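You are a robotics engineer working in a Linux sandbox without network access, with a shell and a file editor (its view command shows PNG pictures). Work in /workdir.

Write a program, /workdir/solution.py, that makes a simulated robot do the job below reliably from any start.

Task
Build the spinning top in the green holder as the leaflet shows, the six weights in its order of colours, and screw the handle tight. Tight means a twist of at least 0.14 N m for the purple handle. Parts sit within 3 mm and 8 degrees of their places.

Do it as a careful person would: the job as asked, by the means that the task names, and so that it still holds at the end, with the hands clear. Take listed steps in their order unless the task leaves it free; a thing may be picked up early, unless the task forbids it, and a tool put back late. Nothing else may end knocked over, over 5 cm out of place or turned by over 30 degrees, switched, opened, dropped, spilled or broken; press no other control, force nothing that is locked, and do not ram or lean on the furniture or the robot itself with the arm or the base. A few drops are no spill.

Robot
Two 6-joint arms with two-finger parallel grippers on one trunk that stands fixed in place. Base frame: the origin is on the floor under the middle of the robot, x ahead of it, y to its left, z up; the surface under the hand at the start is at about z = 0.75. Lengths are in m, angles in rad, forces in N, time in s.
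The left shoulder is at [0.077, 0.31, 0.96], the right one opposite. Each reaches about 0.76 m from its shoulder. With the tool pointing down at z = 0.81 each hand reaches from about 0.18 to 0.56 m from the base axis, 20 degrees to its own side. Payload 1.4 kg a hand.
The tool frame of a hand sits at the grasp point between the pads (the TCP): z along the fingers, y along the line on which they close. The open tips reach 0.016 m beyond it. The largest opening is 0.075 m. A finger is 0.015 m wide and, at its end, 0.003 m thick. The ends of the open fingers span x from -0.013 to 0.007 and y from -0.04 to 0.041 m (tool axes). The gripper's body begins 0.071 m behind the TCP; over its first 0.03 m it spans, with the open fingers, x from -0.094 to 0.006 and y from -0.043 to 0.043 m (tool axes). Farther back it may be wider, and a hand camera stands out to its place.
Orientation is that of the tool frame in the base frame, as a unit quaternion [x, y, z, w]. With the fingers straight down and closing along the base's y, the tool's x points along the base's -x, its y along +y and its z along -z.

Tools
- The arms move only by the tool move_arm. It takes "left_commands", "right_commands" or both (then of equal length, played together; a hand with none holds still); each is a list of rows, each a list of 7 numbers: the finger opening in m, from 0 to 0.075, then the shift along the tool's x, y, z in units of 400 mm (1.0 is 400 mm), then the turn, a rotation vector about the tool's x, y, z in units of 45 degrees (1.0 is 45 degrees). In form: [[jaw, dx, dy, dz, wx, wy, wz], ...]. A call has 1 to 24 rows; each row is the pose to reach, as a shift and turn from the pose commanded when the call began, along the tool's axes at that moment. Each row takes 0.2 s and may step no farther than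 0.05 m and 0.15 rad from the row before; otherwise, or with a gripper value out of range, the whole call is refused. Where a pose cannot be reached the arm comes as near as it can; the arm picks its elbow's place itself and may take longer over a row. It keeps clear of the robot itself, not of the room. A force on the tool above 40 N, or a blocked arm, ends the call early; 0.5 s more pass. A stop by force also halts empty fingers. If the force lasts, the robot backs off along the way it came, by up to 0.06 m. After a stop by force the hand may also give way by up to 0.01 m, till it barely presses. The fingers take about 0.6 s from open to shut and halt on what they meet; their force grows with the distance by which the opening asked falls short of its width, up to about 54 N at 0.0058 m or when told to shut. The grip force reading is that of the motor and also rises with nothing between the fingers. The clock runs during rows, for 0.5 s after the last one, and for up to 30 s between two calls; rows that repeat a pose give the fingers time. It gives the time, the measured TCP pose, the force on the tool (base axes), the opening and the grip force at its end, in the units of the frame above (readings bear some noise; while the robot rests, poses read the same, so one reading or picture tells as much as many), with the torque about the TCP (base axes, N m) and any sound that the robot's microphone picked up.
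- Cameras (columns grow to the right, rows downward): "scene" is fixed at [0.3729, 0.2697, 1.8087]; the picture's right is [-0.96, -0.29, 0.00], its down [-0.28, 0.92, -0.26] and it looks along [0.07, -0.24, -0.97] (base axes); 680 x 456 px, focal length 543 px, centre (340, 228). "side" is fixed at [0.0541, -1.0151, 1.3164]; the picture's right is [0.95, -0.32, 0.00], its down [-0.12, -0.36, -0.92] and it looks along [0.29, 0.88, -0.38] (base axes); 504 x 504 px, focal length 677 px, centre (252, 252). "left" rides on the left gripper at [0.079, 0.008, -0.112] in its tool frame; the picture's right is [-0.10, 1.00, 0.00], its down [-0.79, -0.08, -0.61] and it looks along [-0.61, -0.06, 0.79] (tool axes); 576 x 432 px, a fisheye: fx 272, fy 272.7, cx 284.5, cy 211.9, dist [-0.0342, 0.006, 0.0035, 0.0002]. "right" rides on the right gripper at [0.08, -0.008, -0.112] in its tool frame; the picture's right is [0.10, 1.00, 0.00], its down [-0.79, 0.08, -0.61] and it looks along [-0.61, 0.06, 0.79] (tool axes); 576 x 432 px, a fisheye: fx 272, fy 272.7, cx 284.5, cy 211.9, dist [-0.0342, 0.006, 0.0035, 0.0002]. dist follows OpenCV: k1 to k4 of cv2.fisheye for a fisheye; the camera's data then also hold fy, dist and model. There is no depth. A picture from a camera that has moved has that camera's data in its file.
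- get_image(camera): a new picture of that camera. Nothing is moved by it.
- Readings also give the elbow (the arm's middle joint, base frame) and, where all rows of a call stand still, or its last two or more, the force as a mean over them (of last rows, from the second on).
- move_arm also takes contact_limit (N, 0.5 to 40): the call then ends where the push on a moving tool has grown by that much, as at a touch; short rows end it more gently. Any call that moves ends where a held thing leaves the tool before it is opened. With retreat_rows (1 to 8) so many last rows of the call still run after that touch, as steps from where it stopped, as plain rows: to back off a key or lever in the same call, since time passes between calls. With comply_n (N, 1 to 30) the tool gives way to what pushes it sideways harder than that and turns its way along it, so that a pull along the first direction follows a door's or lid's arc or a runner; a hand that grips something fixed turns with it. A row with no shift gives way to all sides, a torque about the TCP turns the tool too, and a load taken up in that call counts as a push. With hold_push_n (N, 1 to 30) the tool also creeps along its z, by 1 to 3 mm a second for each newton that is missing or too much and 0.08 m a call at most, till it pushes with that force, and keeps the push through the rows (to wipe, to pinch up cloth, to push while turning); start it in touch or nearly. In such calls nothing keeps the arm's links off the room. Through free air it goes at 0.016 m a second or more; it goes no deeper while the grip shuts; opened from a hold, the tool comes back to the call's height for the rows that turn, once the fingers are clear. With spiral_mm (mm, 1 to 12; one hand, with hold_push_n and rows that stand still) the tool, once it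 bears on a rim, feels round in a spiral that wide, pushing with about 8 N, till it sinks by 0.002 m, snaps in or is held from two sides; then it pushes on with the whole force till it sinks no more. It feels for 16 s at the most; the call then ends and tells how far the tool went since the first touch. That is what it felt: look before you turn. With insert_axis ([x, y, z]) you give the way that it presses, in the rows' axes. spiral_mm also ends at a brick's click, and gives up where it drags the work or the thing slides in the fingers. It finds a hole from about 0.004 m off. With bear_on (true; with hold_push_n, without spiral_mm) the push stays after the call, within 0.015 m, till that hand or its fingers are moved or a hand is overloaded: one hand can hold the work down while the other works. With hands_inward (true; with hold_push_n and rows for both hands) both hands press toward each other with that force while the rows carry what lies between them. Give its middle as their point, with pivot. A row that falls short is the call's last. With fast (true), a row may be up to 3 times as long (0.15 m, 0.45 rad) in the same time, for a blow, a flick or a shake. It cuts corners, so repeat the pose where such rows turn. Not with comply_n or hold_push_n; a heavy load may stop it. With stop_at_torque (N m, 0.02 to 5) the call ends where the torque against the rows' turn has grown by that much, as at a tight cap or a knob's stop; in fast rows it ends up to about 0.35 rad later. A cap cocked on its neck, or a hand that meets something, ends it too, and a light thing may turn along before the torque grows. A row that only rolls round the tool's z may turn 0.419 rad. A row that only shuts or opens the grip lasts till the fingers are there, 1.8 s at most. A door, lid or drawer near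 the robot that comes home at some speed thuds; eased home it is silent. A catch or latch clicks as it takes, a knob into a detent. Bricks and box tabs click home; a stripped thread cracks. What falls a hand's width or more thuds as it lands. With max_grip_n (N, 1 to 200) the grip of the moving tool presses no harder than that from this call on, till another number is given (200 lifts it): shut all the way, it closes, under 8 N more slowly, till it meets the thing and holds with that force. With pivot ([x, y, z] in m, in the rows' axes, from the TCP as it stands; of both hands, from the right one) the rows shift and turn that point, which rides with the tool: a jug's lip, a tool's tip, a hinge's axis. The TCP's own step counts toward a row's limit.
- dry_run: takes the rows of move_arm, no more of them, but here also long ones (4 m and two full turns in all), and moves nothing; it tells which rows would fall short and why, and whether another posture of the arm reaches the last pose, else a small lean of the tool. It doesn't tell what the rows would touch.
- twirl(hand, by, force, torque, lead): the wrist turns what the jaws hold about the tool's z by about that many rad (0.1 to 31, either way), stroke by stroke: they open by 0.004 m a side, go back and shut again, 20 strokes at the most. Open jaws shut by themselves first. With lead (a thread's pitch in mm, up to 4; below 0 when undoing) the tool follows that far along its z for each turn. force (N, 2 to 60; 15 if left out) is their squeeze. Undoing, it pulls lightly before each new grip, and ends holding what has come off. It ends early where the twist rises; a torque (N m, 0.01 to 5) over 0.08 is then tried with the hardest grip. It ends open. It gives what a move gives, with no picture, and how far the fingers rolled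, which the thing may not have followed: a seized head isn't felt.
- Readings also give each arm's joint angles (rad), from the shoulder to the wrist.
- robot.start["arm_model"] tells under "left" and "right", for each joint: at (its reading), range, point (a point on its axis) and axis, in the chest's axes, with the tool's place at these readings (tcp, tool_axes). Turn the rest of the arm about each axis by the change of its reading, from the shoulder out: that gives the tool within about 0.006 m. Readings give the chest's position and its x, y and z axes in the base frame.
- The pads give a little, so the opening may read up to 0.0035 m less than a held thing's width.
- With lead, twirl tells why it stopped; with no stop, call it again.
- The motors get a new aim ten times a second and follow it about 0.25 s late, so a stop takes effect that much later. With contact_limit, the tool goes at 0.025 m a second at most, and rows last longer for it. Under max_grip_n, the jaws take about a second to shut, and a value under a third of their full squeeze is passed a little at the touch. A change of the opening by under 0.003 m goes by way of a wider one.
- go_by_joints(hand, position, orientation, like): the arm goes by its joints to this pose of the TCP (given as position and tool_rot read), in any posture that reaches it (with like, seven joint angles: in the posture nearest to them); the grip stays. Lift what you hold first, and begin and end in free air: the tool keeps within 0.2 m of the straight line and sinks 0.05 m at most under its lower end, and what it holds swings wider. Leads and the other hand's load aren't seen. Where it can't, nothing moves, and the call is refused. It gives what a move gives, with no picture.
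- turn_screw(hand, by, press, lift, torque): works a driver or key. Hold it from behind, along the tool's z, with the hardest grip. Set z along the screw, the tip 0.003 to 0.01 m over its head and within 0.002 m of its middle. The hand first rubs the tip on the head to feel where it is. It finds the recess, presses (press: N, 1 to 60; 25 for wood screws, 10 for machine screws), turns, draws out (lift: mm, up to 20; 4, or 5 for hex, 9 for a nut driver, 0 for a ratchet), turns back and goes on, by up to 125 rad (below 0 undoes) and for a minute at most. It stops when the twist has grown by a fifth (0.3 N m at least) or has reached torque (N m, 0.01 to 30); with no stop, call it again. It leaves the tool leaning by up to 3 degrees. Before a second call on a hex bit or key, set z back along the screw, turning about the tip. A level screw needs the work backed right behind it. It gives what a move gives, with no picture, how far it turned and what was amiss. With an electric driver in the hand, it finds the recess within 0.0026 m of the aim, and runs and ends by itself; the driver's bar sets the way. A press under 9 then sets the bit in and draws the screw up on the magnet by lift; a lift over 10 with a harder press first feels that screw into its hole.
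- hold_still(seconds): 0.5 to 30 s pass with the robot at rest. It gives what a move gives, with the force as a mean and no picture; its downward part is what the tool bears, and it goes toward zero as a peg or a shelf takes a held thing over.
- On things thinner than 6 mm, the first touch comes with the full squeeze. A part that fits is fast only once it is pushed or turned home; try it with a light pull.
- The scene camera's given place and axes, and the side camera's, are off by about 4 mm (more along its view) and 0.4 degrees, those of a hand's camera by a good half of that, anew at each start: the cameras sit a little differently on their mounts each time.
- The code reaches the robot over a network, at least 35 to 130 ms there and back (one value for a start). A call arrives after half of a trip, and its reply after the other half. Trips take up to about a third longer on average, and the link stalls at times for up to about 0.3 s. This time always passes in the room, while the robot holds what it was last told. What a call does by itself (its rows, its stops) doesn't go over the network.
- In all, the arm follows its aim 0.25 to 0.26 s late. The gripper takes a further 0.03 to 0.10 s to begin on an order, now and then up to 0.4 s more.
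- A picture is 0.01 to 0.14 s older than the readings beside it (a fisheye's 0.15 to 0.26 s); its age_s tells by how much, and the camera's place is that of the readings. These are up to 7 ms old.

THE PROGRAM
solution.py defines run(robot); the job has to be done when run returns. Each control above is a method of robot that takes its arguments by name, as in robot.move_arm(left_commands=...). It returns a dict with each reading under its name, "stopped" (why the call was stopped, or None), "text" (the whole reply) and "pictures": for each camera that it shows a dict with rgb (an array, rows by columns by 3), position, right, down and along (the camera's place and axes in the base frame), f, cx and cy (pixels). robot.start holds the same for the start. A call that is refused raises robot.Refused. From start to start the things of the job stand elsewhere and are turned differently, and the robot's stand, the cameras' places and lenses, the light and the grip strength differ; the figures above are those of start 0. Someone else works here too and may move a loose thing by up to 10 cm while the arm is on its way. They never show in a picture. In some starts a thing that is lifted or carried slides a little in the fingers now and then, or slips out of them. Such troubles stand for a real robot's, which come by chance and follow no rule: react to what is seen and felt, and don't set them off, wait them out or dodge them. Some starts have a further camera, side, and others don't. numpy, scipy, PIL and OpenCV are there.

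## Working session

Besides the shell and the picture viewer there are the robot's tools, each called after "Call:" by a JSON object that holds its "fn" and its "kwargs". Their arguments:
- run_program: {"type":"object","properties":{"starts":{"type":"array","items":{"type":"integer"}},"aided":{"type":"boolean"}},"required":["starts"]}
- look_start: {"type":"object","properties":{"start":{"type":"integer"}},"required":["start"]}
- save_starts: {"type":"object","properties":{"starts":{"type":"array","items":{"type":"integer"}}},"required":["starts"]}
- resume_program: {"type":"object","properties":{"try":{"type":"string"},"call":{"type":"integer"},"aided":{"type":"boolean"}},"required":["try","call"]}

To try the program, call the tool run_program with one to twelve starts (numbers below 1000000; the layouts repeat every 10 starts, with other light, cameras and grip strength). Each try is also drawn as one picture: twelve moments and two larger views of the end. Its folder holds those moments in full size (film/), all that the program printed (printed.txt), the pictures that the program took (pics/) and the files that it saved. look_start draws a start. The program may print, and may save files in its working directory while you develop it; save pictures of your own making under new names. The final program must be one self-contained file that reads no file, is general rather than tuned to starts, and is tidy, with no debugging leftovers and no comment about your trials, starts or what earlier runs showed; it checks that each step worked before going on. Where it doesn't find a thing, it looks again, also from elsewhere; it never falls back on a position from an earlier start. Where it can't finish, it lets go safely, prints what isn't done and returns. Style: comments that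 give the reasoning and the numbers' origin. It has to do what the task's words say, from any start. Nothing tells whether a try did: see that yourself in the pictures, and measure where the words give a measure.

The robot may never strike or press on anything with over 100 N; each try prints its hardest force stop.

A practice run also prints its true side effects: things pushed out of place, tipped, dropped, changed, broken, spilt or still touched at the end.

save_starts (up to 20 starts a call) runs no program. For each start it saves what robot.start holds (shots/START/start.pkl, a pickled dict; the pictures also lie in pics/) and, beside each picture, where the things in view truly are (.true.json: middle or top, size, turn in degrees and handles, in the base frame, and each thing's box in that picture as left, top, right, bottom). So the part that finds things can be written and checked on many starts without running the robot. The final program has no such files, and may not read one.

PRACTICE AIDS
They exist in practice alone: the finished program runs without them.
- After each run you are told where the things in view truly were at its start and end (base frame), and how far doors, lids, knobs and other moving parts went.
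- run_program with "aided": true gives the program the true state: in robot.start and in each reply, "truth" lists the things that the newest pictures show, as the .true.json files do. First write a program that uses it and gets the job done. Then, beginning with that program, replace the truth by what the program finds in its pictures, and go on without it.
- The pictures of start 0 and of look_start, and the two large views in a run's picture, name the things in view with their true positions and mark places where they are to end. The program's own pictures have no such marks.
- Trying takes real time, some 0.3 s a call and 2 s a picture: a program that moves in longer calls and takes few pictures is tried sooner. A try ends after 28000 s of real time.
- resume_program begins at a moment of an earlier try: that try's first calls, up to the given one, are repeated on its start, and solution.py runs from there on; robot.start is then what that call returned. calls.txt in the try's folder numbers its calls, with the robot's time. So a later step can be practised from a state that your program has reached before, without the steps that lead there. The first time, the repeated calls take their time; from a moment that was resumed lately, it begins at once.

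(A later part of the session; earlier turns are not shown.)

```bash
cd /workdir && wc -l src/*.py
```

```text
    34 src/cam.py
    58 src/kin.py
   175 src/p10_geometry.py
   344 src/p20_camera.py
   145 src/p30_shapes.py
   263 src/p40_finding.py
   163 src/p50_arm.py
   246 src/p60_planning.py
   495 src/p70_job.py
    28 src/specks.py
    20 src/x1.py
    24 src/x2.py
    22 src/x3.py
    19 src/x4.py
    45 src/x_base.py
    69 src/x_dev.py
  2150 total
```

```bash
cd /workdir && cat src/p60_planning.py
```

```text
# ---------------------------------------------------------------- choosing grips and ways

@cache
def hand_balls(jaw):
    """Balls that fill the hand: rows of centre (tool frame), radius and the room that each needs."""
    rows = []
    for z in np.array([15.5, 10, 3, -5, -14, -22, -30, -37, -47, -62]) * MM:
        back, thickness = np.interp(z, FINGER[0], FINGER[1]), np.interp(z, FINGER[0], FINGER[2])
        need = np.interp(z, [-47 * MM, -10 * MM, 10 * MM], [5 * MM, 1.2 * MM, 0.5 * MM])
        for x in np.linspace(back, 7 * MM, 3 + int(-back / (12 * MM))):
            rows += [(x, side * (jaw / 2 + out), z, 0, need) for side in (1, -1) for out in (0, thickness)]
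    body = [(x, y, -86, 15, 6) for x in (-79, -56, -32, -9) for y in (-28, 0, 28)]
    body += [(-44, 0, z, 34, 6) for z in (-115, -145, -175)]
    body += [(x, 0, -120, 9, 6) for x in (0, 15, 30, 45, 60)] + [(88, 0, -124, 22, 7)]  # The camera on its stalk.
    return np.vstack([rows, np.array(body) * MM])


def arm_balls(chain, q):
    """The same for the forearm and the wrist, in the base frame."""
    _, points, _ = chain.forward(q)
    centres = np.vstack([np.linspace(points[2], points[3], 8), points[4]])
    return np.c_[centres, np.tile([45 * MM, 10 * MM], (len(centres), 1))]


def placed(T, balls):
    return np.c_[apply(T, balls[:, :3]), balls[:, 3:]]


def room(balls, things, least_need=0.0):
    """The least distance of a ball from the table, the robot's beam and the things, over what it needs.

    Below zero it is the depth of an overlap in mm.
    """
    p, radius, need = balls[:, :3], balls[:, 3], np.maximum(balls[:, 4], least_need)
    free = np.minimum(p[:, 2] - TABLE, np.maximum(p[:, 0] - 0.135, p[:, 2] - 0.91))
    for thing in things:
        if thing.T is not None:
            own = apply(inv(thing.T), p)
            near = np.linalg.norm(own - thing.shape.middle, axis=1) < thing.shape.reach + radius + 3 * need + 2 * MM
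            if near.any():
                free[near] = np.minimum(free[near], thing.shape.distance(own[near]))
    return min(((free - radius) / np.where(free > radius, need, 1 * MM)).min(), 3.0)


class Clutter:
    """The dark trays and crates on the table: the space through which no picture sees anything light."""

    STEP = 8 * MM

    def __init__(self, cameras, things):
        self.T, self.shape, self.middle, self.reach, self.skin = np.eye(4), self, np.zeros(3), np.inf, np.zeros((1, 3))
        grid = np.stack([level_grid(TABLE + z, self.STEP) for z in np.arange(1, 24) * self.STEP], 2)
        self.corner, points = grid[0, 0, 0], grid.reshape(-1, 3)
        # Nearer than this, all pictures look toward the robot's own dark stand.
        filled = np.nonzero((points[:, 0] > 0.22) & (np.hypot(points[:, 0], points[:, 1]) > 0.3))[0]
        views, olive = np.zeros((2, len(points)))
        for camera in cameras:
            uv = camera.project(points[filled])
            dark = ~camera.covers(uv) | (sample(cv2.dilate(camera.colours["dark"], np.ones((3, 3))), uv) > 0.5)
            filled = filled[dark]
            shown = in_sight(camera, points[filled], [])
            views[filled] += shown
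            olive[filled] += shown * sample(camera.colours["olive"], uv[dark])
        # That space reaches higher than the things: the olive crate is 130 mm high, the black tray 50 mm.
        filled = filled[((views >= 2) & (points[:, 2] < TABLE + np.where(olive > 0.3 * views, 0.14, 0.05)))[filled]]
        for thing in things:
            if thing.T is not None:
                filled = filled[thing.shape.distance(apply(inv(thing.T), points[filled])) > 16 * MM]
        labels = ndimage.label(np.isin(np.arange(len(points)), filled).reshape(grid.shape[:3]))[0]
        standing = np.nonzero(np.bincount(labels[..., 1].ravel())[1:] * self.STEP ** 2 > 0.06 ** 2)[0] + 1
        solid = np.logical_or.accumulate(np.isin(labels, standing)[..., ::-1], 2)[..., ::-1]
        self.away = ndimage.distance_transform_edt(~solid) * self.STEP if solid.any() else np.ones(solid.shape)

    def distance(self, points):
        at = (points - self.corner) / self.STEP
        beyond = np.linalg.norm(at - np.clip(at, 0, np.array(self.away.shape) - 1), axis=1)
        return ndimage.map_coordinates(self.away, at.T, order=1, mode="nearest") + (beyond - 0.3) * self.STEP


def load_room(shape, T, things):
    """The same for a carried part. Both ways round, since a thin rod can pass between the points of a disc."""
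    least = room(np.c_[apply(T, shape.skin), np.tile([0, 5 * MM], (len(shape.skin), 1))], things)
    for thing in things:
        if thing.T is not None and np.linalg.norm(apply(T, shape.middle) - apply(thing.T, thing.shape.middle)) < (
                shape.reach + thing.shape.reach + 15 * MM):
            least = min(least, shape.distance(apply(inv(T) @ thing.T, thing.shape.skin)).min() / (5 * MM))
    return least


def raised(arm, T, rise, pull=0.0):
    """The posture `rise` above a pose, drawn toward the shoulder by `pull`, or more if the reach demands."""
    for pull in np.arange(pull, 0.2, 0.015):
        q = arm.posture(shifted(T, rise * UP - pull * heading(arm.azimuth(T[:3, 3]))))
        if q is not None:
            return q
    return None


def room_at(arm, q, things):
    """The room that a travelling arm has in a posture. Its load may slide down in the fingers on the way."""
    T = arm.chain.true_pose(q)[0]
    hand = hand_balls(round(max(arm.jaw, arm.width), 3))
    least = room(np.vstack([placed(T, hand), arm_balls(arm.chain, q)]), things, 6 * MM)
    for slide in (0, 10 * MM) if arm.held else ():
        least = min(least, load_room(arm.held.shape, shifted(T @ arm.hold, -slide * UP), things))
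    return least


def route(arm, goal, things):
    """Postures that lead to the posture `goal` over or round the things, with the least detour."""
    if goal is None:
        raise Trouble("a pose is out of reach")
    tight = [(q, room_at(arm, q, things) - 0.3) for q in (arm.q, goal)]

    def apart(a, b):  # Roughly in steps of 10 mm at the hand.
        return np.abs((b - a) * [1, 1, 1, 0.5, 0.4, 0.3]).max() / 0.025

    def lack_along(postures, too_much):
        """The most room that is lacking on the way. Near a tight end, less room will do."""
        on_way = np.vstack([np.linspace(a, b, 2 + int(apart(a, b))) for a, b in zip([arm.q] + postures, postures)])
        lack = 0.0
        for q in np.random.default_rng(0).permutation(on_way):
            lack = max(lack, min(2.6, *(there + 0.2 * apart(q, end) for end, there in tight)) - room_at(arm, q, things))
            if lack > too_much:
                break
        return lack

    def above(q, rise, pull=0.0):
        return raised(arm, arm.chain.true_pose(q)[0], rise, pull) if rise else q

    rises = (0, 0.03, 0.07, 0.12, 0.18)
    starts, ends = ({rise: above(q, rise) for rise in rises} for q in (arm.q, goal))
    best, least = None, 2.2
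    for first, last, *arch in sorted(((a, b, *arch) for a in rises for b in rises
                                      for arch in ((0, 0), (0.04, 0), (0.1, 0), (0.04, 0.12))), key=sum):
        if starts[first] is None or ends[last] is None:
            continue
        middle = above((starts[first] + ends[last]) / 2, *arch)
        way = [q for q, rise in ((starts[first], first), (middle, arch[0]), (ends[last], last)) if rise and q is not None]
        lack = lack_along(way + [goal], least - 0.1)
        if lack <= least - 0.1:
            best, least = way + [goal], lack
        if least <= 0.1:
            break
    dbg("   route", first, last, arch, "lack %.1f" % least, level=2 if least <= 0.1 else 1)  #DBG
    if best is None:
        raise Trouble("there is no free way for the arm")
    return best


class Handling:
    """How a kind of part is gripped and fitted, in mm from its foot.

    The pads meet it at `grip`, where it is `width` wide. Its foot ends up at `seat` on the part that
    carries it, starts to engage `entry` above that, and is let go `short` above it.
    """

    def __init__(self, grip, width, seat, entry, short, play):
        self.grip, self.width, self.seat, self.entry, self.short, self.play = np.array([grip, width, seat, entry, short, play]) * MM


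HANDLING = {CONE: Handling(grip=141, width=7, seat=6, entry=46, short=0.5, play=3),
            RING: Handling(grip=18.5, width=58, seat=83.4, entry=72.1, short=9, play=2),
            ROTOR: Handling(grip=24, width=24, seat=93.6, entry=61.9, short=0.5, play=0.8),
            WEIGHT: Handling(grip=20, width=22, seat=8.4, entry=8.6, short=2, play=1.4),
            COVER: Handling(grip=15, width=24, seat=126.2, entry=29.3, short=0.5, play=0.9),
            HANDLE: Handling(grip=13.5, width=26.2, seat=142.2, entry=13.3, short=7.5, play=0.8)}
HOVER = 70 * MM  # From this height over a grip the hand clears all that is loose on the table.


def grips(thing, azimuth):
    """Poses of the tool in the thing's frame with which the fingers close level on it, and their leans."""
    if tilt_of(thing.T) > 0.3:
        rolls = np.arctan2(thing.T[2, 1], thing.T[2, 0]) + np.array([0, np.pi])
    elif thing.shape is RING:  # With a corner on the tool's x, two flats face the pads.
        rolls = np.arange(6) * 60 * DEG
    else:
        rolls = azimuth - yaw_of(thing.T) + np.arange(-100, 101, 20) * DEG
    for roll in rolls:
        for lean in np.array([0, 10, 17, 24, 30, 35, 40, 45, 50, 55, 60]) * DEG:
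            R = tool_axes(roll, lean)
            yield pose(R, HANDLING[thing.shape].grip * UP - R @ PAD), lean


def twist_of(arm, T):
    """How far the hand is turned away from the arm's own heading."""
    return wrap(np.arctan2(-T[0, 1], T[1, 1]) - arm.azimuth(T[:3, 3]))


def strain(arm, T, jaw, things, least_need=0.0):
    """A cost for working at this pose: it grows near the end of the reach and near things."""
    least = room(placed(T, hand_balls(jaw)), things, least_need)
    q = arm.posture(T) if least > -1 else None
    if q is None:
        return np.inf
    least = min(least, room(arm_balls(arm.chain, q), things))
    spare = np.minimum(q - arm.chain.range[:, 0], arm.chain.range[:, 1] - q)
    return tightness(least) + 50 * max(0.9 - q[2], 0) ** 2 + 100 * (np.maximum(0.2 - spare, 0) ** 2).sum()


def tightness(least):
    return (3 - least) ** 2 + 20 * (least < 1) + 40 * (least < 0.3)


def best_seat(arm, thing, grip, seat, things, limit=np.inf):
    """The seat's turn, of those that look alike, at which the part is best fitted with this grip, and the cost."""
    how = HANDLING[thing.shape]
    if thing.shape.six_fold:
        seats = [seat @ upright([0, 0, 0], k * 60 * DEG) for k in range(6)]
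    else:
        seats = [seat @ upright([0, 0, 0], turn * DEG - twist_of(arm, seat @ grip)) for turn in range(-60, 61, 20)]
    best = None
    for cost, option in sorted((((twist_of(arm, s @ grip) / (40 * DEG)) ** 2, s) for s in seats), key=lambda pair: pair[0]):
        for rise in (how.short, how.entry + 10 * MM):
            if cost < limit:
                cost += strain(arm, shifted(option @ grip, rise * UP), how.width + 8 * MM, things) / 2
        if cost < limit:
            best, limit = option, cost
    return best, limit


def plan(arms, thing, seat, things, limit=60.0):
    """The arm and grip with which a thing is best taken from the table and brought to its seat."""
    how, others = HANDLING[thing.shape], [other for other in things if other is not thing]
    jaw = min(how.width + 16 * MM, OPEN)
    # A lean of some 20 degrees reaches far and still lets the camera look down on the work.
    options = [(((lean - 22 * DEG) / (18 * DEG)) ** 2 + (twist_of(arm, thing.T @ grip) / (60 * DEG)) ** 2 + 0.3 * i, arm, grip)
               for i, arm in enumerate(arms) for grip, lean in grips(thing, arm.azimuth(thing.centre))]
    best = None, None
    for cost, arm, grip in sorted(options, key=lambda option: option[0]):
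        if cost >= limit or abs(twist_of(arm, thing.T @ grip)) > 125 * DEG:
            continue
        if room(placed(thing.T @ grip, hand_balls(jaw)), [thing]) < 1:
            continue
        cost += strain(arm, thing.T @ grip, jaw, others, 1 * MM)
        over = raised(arm, thing.T @ grip, HOVER) if cost < limit else None
        if over is not None:
            way = arm.chain.true_pose(over)[0][:3, 3] - (thing.T @ grip)[:3, 3]
            least = min(room(placed(shifted(thing.T @ grip, share * way), hand_balls(jaw)), others, 1 * MM) for share in (0.3, 0.6, 1, 1.5))
            cost += tightness(least)
            turned, more = best_seat(arm, thing, grip, seat, others, limit - cost)
            if turned is not None:
                best, limit = (arm, grip), cost + more
    return *best, limit
```

```bash
cd /workdir && head -c 29000 src/p70_job.py
```

```text
# ---------------------------------------------------------------- the job

# Where a hand looks from: x, y (to its own side), z, its twist and its lean in degrees. The first
# poses differ in every joint, so that the arm's flaws can be told apart; the others look farther afield.
SURVEY = [(0.36, 0.16, 0.96, 0, 0), (0.40, 0.08, 0.93, -15, -4), (0.52, 0.20, 0.92, 20, 17),
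          (0.56, 0.06, 0.90, -10, 30), (0.40, 0.00, 0.90, 70, 8), (0.38, 0.20, 0.89, -70, -18)]
ELSEWHERE = [(0.28, 0.12, 0.93, 0, -15), (0.42, 0.32, 0.95, 0, 5), (0.60, 0.22, 0.94, -30, 30), (0.47, -0.06, 0.94, 20, 28)]
# Where a part is tried next if it has not gone in, in steps along and across the camera's view.
# A single picture is least sure along its view.
HOPS = np.array([(0, 0), (1, 0), (-1, 0), (0, 0), (2, 0), (-2, 0), (0, 1), (0, -1)])
TIGHT = 0.3  # N m as read: the 0.14 asked, and the 0.1 or less that friction adds, with some to spare.


class Job:
    def __init__(self, robot):
        self.robot = robot
        self.arms = [Arm(robot, "left"), Arm(robot, "right")]
        self.survey = Survey([arm.chain for arm in self.arms])
        self.holder, self.rotor = Thing("green holder", HOLDER, "green"), Thing("green rotor", ROTOR, "green")
        self.cone, self.handle = Thing("orange cone", CONE, "orange"), Thing("purple handle", HANDLE, "purple")
        self.ring, self.cover = Thing("white ring", RING, "pale"), Thing("clear cover", COVER, "pale")
        self.weights = [Thing(colour + " weight", WEIGHT, colour) for colour in ("blue", "yellow", "red") * 2]
        self.things = [self.holder, self.rotor, self.cone, self.handle, *self.weights, self.ring, self.cover]
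        self.clutter = []
        self.out = None  # The arm that is over the table.
        self.tight = False

    @property
    def parts(self):
        """In the leaflet's order."""
        return [self.cone, self.ring, self.rotor, *self.weights, self.cover, self.handle]

    def besides(self, *things):
        return [thing for thing in self.things if thing not in things]

    def obstacles(self, thing):
        """All else that is in the way. A part that is lost from sight may yet be in its place."""
        lost = [part for part in self.parts if part.T is None and self.holder.T is not None]
        return self.besides(thing) + self.clutter + [SimpleNamespace(shape=part.shape, T=self.seat(part)) for part in lost]

    def seat(self, thing):
        """Where a part belongs, going by the parts under it as last seen."""
        carrier, aside = self.holder if thing is self.cone else self.cone, 0
        if thing in self.weights:
            carrier, aside = self.rotor, CUPS[self.weights.index(thing)] * MM
        base = carrier.T if carrier.built_in or carrier is self.holder else self.seat(carrier)
        return base @ pose(p=aside + HANDLING[thing.shape].seat * UP)

    # ------------------------------------------------------------ getting about

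    def park(self, arm):
        """Folds an arm up beside the work, out of the other's way and of the scene camera's."""
        arm.travel(route(arm, np.array([-0.6, 0.0, 1.75, 1.2, np.pi / 2, 0]), self.obstacles(arm.held)))
        self.out = None

    def go(self, arm, posture):
        if self.out not in (None, arm):
            self.park(self.out)
        self.out = arm
        arm.travel(route(arm, posture, self.obstacles(arm.held)))

    def look_from(self, arm, place, twist, lean):
        """A picture with the tool at that place, or as much higher as the things demand."""
        T = pose(tool_axes(arm.azimuth(place) + twist * DEG * arm.sign, lean * DEG), place)
        postures = (raised(arm, T, rise) for rise in np.arange(0, 0.2, 0.02))
        self.go(arm, next((q for q in postures if q is not None and room_at(arm, q, self.obstacles(None)) > 2.9), None))
        return arm.look(self.survey)

    # ------------------------------------------------------------ looking

    def look_around(self, poses):
        views = [self.look_from(arm, np.array([x, y * arm.sign, z]), twist, lean)
                 for arm in sorted(self.arms, key=lambda arm: arm is not self.out) for x, y, z, twist, lean in poses]
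        self.park(self.out)
        views.append(Camera(self.robot.get_image(camera="scene")["pictures"]["scene"]))
        self.survey.add(Shot(views[-1]))
        return views

    def find_things(self):
        """Finds all that is loose, and looks again from elsewhere if something is missing; returns the pictures."""
        views = []
        for poses in (SURVEY, ELSEWHERE):
            views += self.look_around(poses)
            loose = [thing for thing in self.things if not thing.built_in and (thing.T is None or thing is not self.holder)]
            for thing in loose:
                thing.T = None
            for thing in loose:
                T, quality = find(thing, views, self.besides(thing))
                thing.T = T if quality > LIKELY else None
                dbg("found", thing.name, "%.2f" % quality, versus(thing), level=1 if quality < 0.5 else 2)  #DBG
            if all(thing.T is not None for thing in loose):
                break
        if not self.clutter:
            self.clutter = [Clutter(views, self.things)]
        return views

    def read_leaflet(self, views):
        """Sorts the weights as the leaflet's view from above has them."""
        views = views + [Camera(picture) for picture in self.robot.start["pictures"].values()]
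        rings = [ring for view in views for ring in colour_rings(view)]
        if not rings:
            rings = [ring for view in self.look_around(ELSEWHERE) for ring in colour_rings(view)]
        dbg("leaflet", len(rings), set(rings))  #DBG
        if not rings:
            raise Trouble("the leaflet's order of colours cannot be read")
        left = list(self.weights)
        self.weights = [left.pop([weight.colour for weight in left].index(colour)) for colour in max(rings, key=rings.count)]

    def check_loose(self, thing, camera, span):
        """Measures a loose thing anew. Someone may have moved it, and then the plan no longer holds."""
        others = self.besides(thing)
        if thing.centre[2] > TABLE + 45 * MM:  # It is caught on the top.
            T = fit([(thing.shape, thing.T)], [camera], others, spread_about(thing.T, thing.centre, 0.4, 1))
            quality = score(thing, T, [camera], others)[0]
        else:
            T, quality = measure_on_table(thing, thing.T, [camera], others, span, 8 * DEG)
        dbg("  on table %.2f" % quality, (T - thing.T)[:2, 3] / MM, camera.known, level=1 if quality < 0.4 else 2)  #DBG
        if quality < SURE:
            elsewhere, better = find(thing, [camera], others)
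            if better > max(quality + 0.1, SURE) or quality < LIKELY:
                thing.T = elsewhere if better > SURE else None
                raise Trouble(f"the {thing.name} is not where it was")
        thing.T = T

    def check_neighbours(self, thing, camera):
        for other in self.besides(thing, self.holder):
            if other.built_in or other.T is None or np.linalg.norm(other.centre - thing.centre) > 0.15:
                continue
            rest = self.besides(other)
            if (in_sight(camera, apply(other.T, other.shape.skin), rest).mean() > 0.9
                    and search(other, [other.T], [camera], rest, 6 * MM, 1 * MM)[1] < 0.12):
                self.check_loose(other, camera, 10 * MM)

    def measure_load(self, arm, camera):
        thing = arm.held
        T, quality = measure_in_fingers(thing, arm.tool @ arm.hold, arm.tool, camera, self.besides(thing))
        change = mmdeg(gap(inv(arm.tool) @ T, arm.hold))  #DBG
        thing.T, arm.hold = T, inv(arm.tool) @ T
        dbg("  in hand %.2f" % quality, change, versus(thing), camera.known, level=1 if quality < 0.7 * thing.shape.usual or np.abs(change).max() > 2.5 else 2)  #DBG
        if not arm.grips() or quality < 0.15:
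            raise Trouble(f"the {thing.name} is not in the fingers as it was")

    def measure_top(self, cameras):
        """Measures anew what is built so far: the cone rocks in its socket, and the rotor on the cone."""
        built = [thing for thing in self.parts if thing.built_in]
        groups = [(built, [0.5, 0.5, 0.3], [0.5, 0.5, 1.5])] if built else [([self.holder], [0.7, 0.7, 0], [0, 0, 1.5])]
        if self.rotor.built_in and not self.cover.built_in:
            groups.append((built[2:], [0.3, 0.3, 0.1], [0.3, 0.3, 1.5]))
        for group, shift, turn in groups:
            T = group[0].T
            spread = spread_about(T, apply(T, 30 * MM * UP), shift, turn)
            change = fit([(thing.shape, thing.T) for thing in group], cameras, self.besides(*group), spread, reaches=(4, 3, 2, 1.5)) @ inv(T)
            for thing in group:
                thing.T = change @ thing.T
            dbg("  top", mmdeg(gap(group[0].T, T)), versus(group[0]), level=2)  #DBG

    def seated(self, thing, T, cameras):
        """Whether the pictures show the thing at T, as near as the task asks; if so, it counts as built in."""
        seen, quality = measure_at_seat(thing, T, HANDLING[thing.shape].entry, cameras, self.besides(thing))
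        off = gap(seen, T)
        thing.T = seen if quality > 0.45 * thing.shape.usual else None
        thing.built_in = thing.T is not None and np.linalg.norm(off[:3]) < 3 * MM and np.linalg.norm(off[3:5]) < 8 * DEG
        dbg("SEATED" if thing.built_in else "NOT SEATED", thing.name, "%.2f" % quality, mmdeg(off), versus(thing), level=2 if thing.built_in and quality > 0.7 * thing.shape.usual else 1)  #DBG
        return thing.built_in

    def look_at_top(self):
        """Pictures of what is built, from both arms' sides."""
        views, axis = [], self.holder.T[:3, 3]
        for arm in sorted(self.arms, key=lambda arm: arm is not self.out):
            arm.jaw = OPEN
            views.append(self.look_from(arm, axis + 0.19 * UP - 0.06 * heading(arm.azimuth(axis)), 0, 32))
        self.measure_top(views)
        return views

    def find_again(self, thing):
        """Looks for a part that has gone astray: it may just as well have fallen into its place."""
        views, T = self.look_at_top(), self.seat(thing)
        if thing.shape.six_fold:
            T = search(thing, [T @ upright([0, 0, 0], turn * DEG) for turn in (-6, -3, 0, 3, 6)], views, self.besides(thing), 0, MM)[0]
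        if thing is self.handle:
            T = search(thing, [T @ pose(p=rise * MM * UP) for rise in range(10)], views, self.besides(thing), 0, MM)[0]
        self.seated(thing, T, views)
        if thing.T is None:
            self.find_things()
        if thing.T is None:
            raise Trouble(f"the {thing.name} is nowhere to be seen")

    # ------------------------------------------------------------ taking and placing

    def take(self, arm, thing, grip):
        arm.jaw = min(HANDLING[thing.shape].width + 16 * MM, OPEN)
        self.go(arm, raised(arm, thing.T @ grip, HOVER))
        camera = arm.look(self.survey)
        self.check_loose(thing, camera, 10 * MM)
        self.check_neighbours(thing, camera)
        for rise in (24 * MM, 0):  # At 24 mm the tips are still just over the part.
            arm.glide(shifted(thing.T @ grip, rise * UP))
            self.check_loose(thing, arm.look(self.survey), 4 * MM)
        arm.settle(thing.T @ grip, 1 * MM, PAD)
        arm.set_jaw(0, max_grip_n=200)
        arm.held, arm.hold = thing, inv(arm.tool) @ thing.T
        if not arm.grips():
            raise Trouble(f"the fingers have not got the {thing.name}")
        arm.shift(30 * MM * UP)
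        self.measure_load(arm, arm.look(self.survey))

    def let_go(self, arm):
        if arm.held:
            arm.set_jaw(HANDLING[arm.held.shape].width + 9 * MM)
        arm.held = None

    @staticmethod
    def lower(arm, seat, height):
        """Lowers the load along the seat's axis to that height over it; returns whether it got there.

        The arm gives by 0.7 mm for each newton, so 4 mm of lag means that the part bears on something.
        """
        def over():
            return (inv(seat) @ arm.tool @ arm.hold)[2, 3] - height

        level = over()
        while level > 0:
            step = min(level, 14 * MM)
            arm.shift(-step * seat[:3, 2], 6 * MM)
            level -= step
            dbg("   lower lag %.1f" % ((over() - level) / MM), arm.force, level=2)  #DBG
            if over() - level > 4 * MM:
                return False
        return True

    def withdraw(self, arm, rise):
        """Lifts the open hand. Where the reach demands, it also draws back, but so that the fingers pass either side of the work."""
        T, things = arm.tool, self.obstacles(None)
        back, hand = np.cross(UP, T[:3, 1]), hand_balls(round(arm.jaw, 3))

        def cost(way):
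            q = arm.posture(shifted(T, way))
            least = min(room(placed(shifted(T, share * way), hand), things) for share in (0.4, 0.7, 1))
            return np.inf if q is None else tightness(least) + 50 * max(0.7 - q[2], 0) ** 2 + 30 * np.linalg.norm(way - rise * UP)

        arm.shift(min((rise * (up * UP + pull * back) for up in (0.4, 0.7, 1) for pull in (0, 0.2, 0.5, 0.8)), key=cost))

    def fit_in(self, arm):
        thing = arm.held
        how = HANDLING[thing.shape]
        turned = best_seat(arm, thing, inv(arm.hold), self.seat(thing), self.besides(thing))[0]
        if turned is None:
            self.put_down(arm, self.free_spots(thing))
            raise Trouble(f"the {thing.name} could not be fitted as it was held")
        turn = inv(self.seat(thing)) @ turned

        def goal(rise, aside=0):
            return shifted(self.seat(thing) @ turn @ pose(p=rise * UP) @ inv(arm.hold), aside)

        def measure():
            camera = arm.look(self.survey)
            self.measure_load(arm, camera)
            self.measure_top([camera])
            return inv(self.seat(thing)) @ thing.T

        self.go(arm, raised(arm, goal(how.entry), 25 * MM))
        measure()
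        arm.glide(goal(how.entry + 5 * MM))
        for along, across in HOPS * min(1.6 * how.play, 2.2 * MM):
            measure()
            aside = along * np.cross(arm.tool[:3, 1], UP) + across * arm.tool[:3, 1]
            arm.settle(goal(how.entry + 3 * MM, aside), 0.7 * how.play, arm.hold[:3, 3])
            above = arm.aim
            if self.lower(arm, self.seat(thing), max(how.entry - 7 * MM, how.short)):
                self.lower(arm, self.seat(thing), how.short)
            off = measure()
            if off[2, 3] < how.short + min(0.45 * (how.entry - how.short), 4 * MM) and tilt_of(off) < 8 * DEG:
                break
            dbg("  BLOCKED", thing.name, off[:3, 3] / MM, "tilt %.1f" % (tilt_of(off) / DEG), arm.force)  #DBG
            arm.ease(above)
        else:
            raise Trouble(f"the {thing.name} does not go in")
        dbg("  in at", off[:3, 3] / MM, arm.force, level=2)  #DBG
        T = self.seat(thing) @ turn
        if thing is self.handle:  # It slides on as far as the thread, which takes it with a light push and a first turn.
            arm.shift(-2 * MM * UP)
            self.turn_handle(arm, -25 * DEG)
            T = T @ pose(p=how.short * UP)
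        self.let_go(arm)
        thing.T = T
        self.withdraw(arm, min(how.entry + 25 * MM, 70 * MM))
        if not self.seated(thing, T, [arm.look(self.survey)]):
            raise Trouble(f"the {thing.name} is not seen in its place")

    def free_spots(self, thing):
        """Clear places on the table, well away from the holder, the best first."""
        radius = thing.shape.reach
        spots = level_grid(TABLE, 15 * MM).reshape(-1, 3)
        # Between specks that were seen often there is surely table.
        hull = cv2.convexHull(self.survey.places[self.survey.sightings > 2, :2].astype(np.float32))
        free = np.array([cv2.pointPolygonTest(hull, (x, y), True) + 15 * MM for x, y, _ in spots])
        for other in self.obstacles(thing):
            if other.T is not None:
                free = np.minimum(free, other.distance(spots) if other in self.clutter else
                                  np.linalg.norm((spots - apply(other.T, other.shape.middle))[:, :2], axis=1) - other.shape.reach)
        free = np.minimum(free, np.linalg.norm(spots - self.holder.T[:3, 3], axis=1) - 0.11) - radius
        reach = np.min([np.abs(np.linalg.norm((spots - arm.chain.point[0])[:, :2], axis=1) - 0.4) for arm in self.arms], 0)
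        cost = np.linalg.norm(spots - thing.centre, axis=1) + reach - 3 * np.minimum(free, 45 * MM)
        return [upright(spots[i]) for i in np.argsort(cost) if free[i] > 20 * MM][:60:6]

    def put_down(self, arm, spots):
        thing = arm.held
        for spot in spots:
            spot = best_seat(arm, thing, inv(arm.hold), spot, self.obstacles(thing))[0]
            if spot is not None:
                break
        else:
            raise Trouble(f"there is no place to put the {thing.name} down")
        self.go(arm, raised(arm, spot @ inv(arm.hold), 30 * MM))
        self.measure_load(arm, arm.look(self.survey))
        arm.glide(shifted(spot @ inv(arm.hold), 8 * MM * UP))
        self.lower(arm, spot, -0.5 * MM)
        self.let_go(arm)
        thing.T = spot
        self.withdraw(arm, HOVER)
        self.check_loose(thing, arm.look(self.survey), 10 * MM)

    def by_turns(self):
        return sorted(self.arms, key=lambda arm: arm is not self.out)

    def ease_of(self, thing):
        """The cost of taking a part when its turn comes, with all before it built in."""
        earlier = self.parts[:self.parts.index(thing)]
        then = [SimpleNamespace(shape=part.shape, T=self.seat(part)) for part in earlier] + self.besides(*earlier)
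        return plan(self.arms, thing, self.seat(thing), then + self.clutter, 8)[2]

    def set_aside(self, thing):
        """Moves a part to where the hand can still get at it once the top has grown."""
        now = thing.T
        for spot in self.free_spots(thing):
            thing.T = spot
            good = self.ease_of(thing) < 5
            thing.T = now
            arm, grip, _ = plan(self.by_turns(), thing, spot, self.obstacles(None)) if good else (None, None, None)
            if arm:
                dbg("ASIDE", thing.name, now[:2, 3] / MM, spot[:2, 3] / MM)  #DBG
                self.take(arm, thing, grip)
                return self.put_down(arm, [spot])

    def make_room(self, thing):
        if thing.T is None:
            self.find_things()
        if thing.T is not None and np.linalg.norm((thing.centre - self.holder.centre)[:2]) < 0.16 and self.ease_of(thing) >= 8:
            self.set_aside(thing)

    def add(self, thing):
        if not (self.out and self.out.held):
            if thing.T is None:
                self.find_again(thing)
            if thing.built_in:
                return
            arm, grip, cost = plan(self.by_turns(), thing, self.seat(thing), self.obstacles(None))
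            if arm is None:
                arm, grip, cost = plan(self.by_turns(), thing, self.seat(thing), self.things)
            if arm is None and thing is not self.cone:
                self.set_aside(thing)
                arm, grip, cost = plan(self.by_turns(), thing, self.seat(thing), self.things)
            if arm is None:
                raise Trouble(f"no hand can take the {thing.name} to its place")
            dbg(" plan", thing.name, arm.side, "cost %.1f lean %.0f twist %.0f" % (cost, np.arccos(-grip[2, 2]) / DEG, twist_of(arm, thing.T @ grip) / DEG), level=1 if cost > 5 else 2)  #DBG
            self.take(arm, thing, grip)
        self.fit_in(self.out)

    # ------------------------------------------------------------ screwing

    def turn_handle(self, arm, angle, step=0.13, **options):
        """Swings the leaning hand about the rod; with its fingers straight down it would not reach this far."""
        T, axis = arm.tool, self.seat(self.handle)[:3, 3]
        sink = 1.25 * MM * angle / (2 * np.pi) * UP  # The thread's pitch, as seen from the handle's sinking.
        return arm.play(paced(lambda share: arm.aim_for(shifted(turned_about(T, axis, share * angle), share * sink)), 30 * MM, step), **options)

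    def handle_grip(self, arm, twist, lean):
        R = tool_axes(arm.azimuth(self.handle.T[:3, 3]) + twist, lean)
        return pose(R, apply(self.handle.T, HANDLING[HANDLE].grip * UP) - R @ PAD)

    def widest_stroke(self):
        """The arm and lean that can turn the handle farthest, and half of that turn."""
        for half in np.array([65, 55, 45, 35, 25]) * DEG:
            for arm in self.by_turns():
                for lean in np.array([26, 32, 38, 20, 45]) * DEG:
                    if all(strain(arm, self.handle_grip(arm, twist, lean), 35 * MM, self.besides(self.handle)) < 4 for twist in (half, -half, 0)):
                        return arm, lean, half
        raise Trouble("no hand can turn the handle")

    def twist_on(self, arm):
        """The torque about the rod with which the handle resists being turned clockwise."""
        arm.rest()
        return (arm.torque + np.cross(arm.tool[:3, 3] - self.handle.T[:3, 3], arm.force))[2]

    def measure_handle(self, camera):
        """Measures the handle on the rod; returns the gap between it and the cover."""
        handle, others = self.handle, self.besides(self.handle)
        self.measure_top([camera])
        seat = self.seat(handle)
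        T, _ = search(handle, [seat @ pose(p=gap * MM * UP) for gap in np.arange(0, 10, 0.7)], [camera], others, 1 * MM, 0.5 * MM, np.outer([1, 0], camera.T[:3, 0]))
        handle.T = fit([(HANDLE, T)], [camera], others, spread_about(T, T[:3, 3], [0.3, 0.3, 2], 1))
        quality = score(handle, handle.T, [camera], others)[0]
        if quality < LIKELY:
            handle.T, handle.built_in = None, False
            raise Trouble("the handle is not on the rod")
        return (inv(seat) @ handle.T)[2, 3]

    def screw(self):
        if not self.handle.built_in:
            self.add(self.handle)
        arm, lean, half = self.widest_stroke()
        arm.jaw = HANDLING[HANDLE].width + 12 * MM
        self.go(arm, raised(arm, self.handle_grip(arm, half, lean), 0.06))
        self.measure_handle(arm.look(self.survey))
        arm.glide(self.handle_grip(arm, half, lean))
        for _ in range(int(9 * np.pi / half)):  # The thread has some six turns.
            space = self.measure_handle(arm.look(self.survey))
            arm.settle(self.handle_grip(arm, half, lean), 0.9 * MM, PAD)
            # At 25 N the fingers slip round the handle before they can do the thread any harm.
            arm.set_jaw(0, max_grip_n=25)
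            start = twist_of(arm, arm.tool)
            stopped = self.turn_handle(arm, -2 * half, **({"stop_at_torque": 0.2} if space < 3.5 * MM else {}))
            twist = self.twist_on(arm)
            dbg("  stroke gap %.1f twist %.2f" % (space / MM, twist), arm.force, bool(stopped), handle_truth(), level=1 if space < 2.5 * MM else 2)  #DBG
            if space < 3.5 * MM and (stopped or twist > 0.14):
                self.tight = self.tighten(arm, 2 * half + 10 * DEG - (start - twist_of(arm, arm.tool)))
            arm.set_jaw(HANDLING[HANDLE].width + 12 * MM)
            if self.tight:
                arm.glide(self.handle_grip(arm, twist_of(arm, arm.tool), lean))
                return self.withdraw(arm, 60 * MM)
            self.turn_handle(arm, half - twist_of(arm, arm.tool))
        raise Trouble("the handle does not get tight")

    def tighten(self, arm, turn_left):
        """With the full grip, turns on by small steps till the twist holds at rest; returns whether it did."""
        arm.set_jaw(0, max_grip_n=200)
        held = 0
        while held < 2 and turn_left > 0:
            twist = self.twist_on(arm)
            dbg("   tighten %.2f" % twist, arm.force)  #DBG
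            held = held + 1 if twist > TIGHT else 0
            step = np.clip((TIGHT + 0.05 - twist) * 20, 0.5, 6) * DEG
            self.turn_handle(arm, -step)
            turn_left -= step
        return held == 2

    # ------------------------------------------------------------ the whole

    def back_off(self):
        """After trouble: frees the hand of what it no longer holds well, and lifts it clear."""
        arm = self.out
        if arm is None:
            return
        arm.rest()
        if arm.held and not arm.grips():
            arm.held.T = None
            self.let_go(arm)
        elif not arm.held and arm.jaw < arm.width:
            arm.set_jaw(arm.width + 12 * MM)
        rise = max(TABLE + 0.1 - arm.tool[2, 3], 30 * MM)
        clear = raised(arm, arm.tool, rise)
        if clear is not None:
            arm.travel([clear])

    def persist(self, step, *arguments):
        """Tries a step again after trouble, five times in all."""
        for attempt in range(5):
            try:
                if attempt:
                    self.back_off()
                return step(*arguments)
            except Trouble as trouble:
                dbg("TROUBLE", trouble)  #DBG
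                last = trouble
        raise last

    def build(self):
        if self.holder.T is None:
            self.park(self.arms[1])
            self.read_leaflet(self.find_things())
            checkpoint(self, "surveyed")  #DBG
        for thing in self.parts[1:]:
            if not self.cone.built_in:
                self.persist(self.make_room, thing)
        for thing in self.parts:
            if not thing.built_in:
                checkpoint(self, thing.name)  #DBG
                self.persist(self.add, thing)
        checkpoint(self, "screw")  #DBG
        self.persist(self.screw)
        self.park(self.out)


def run(robot):
    Job(robot).build()
```

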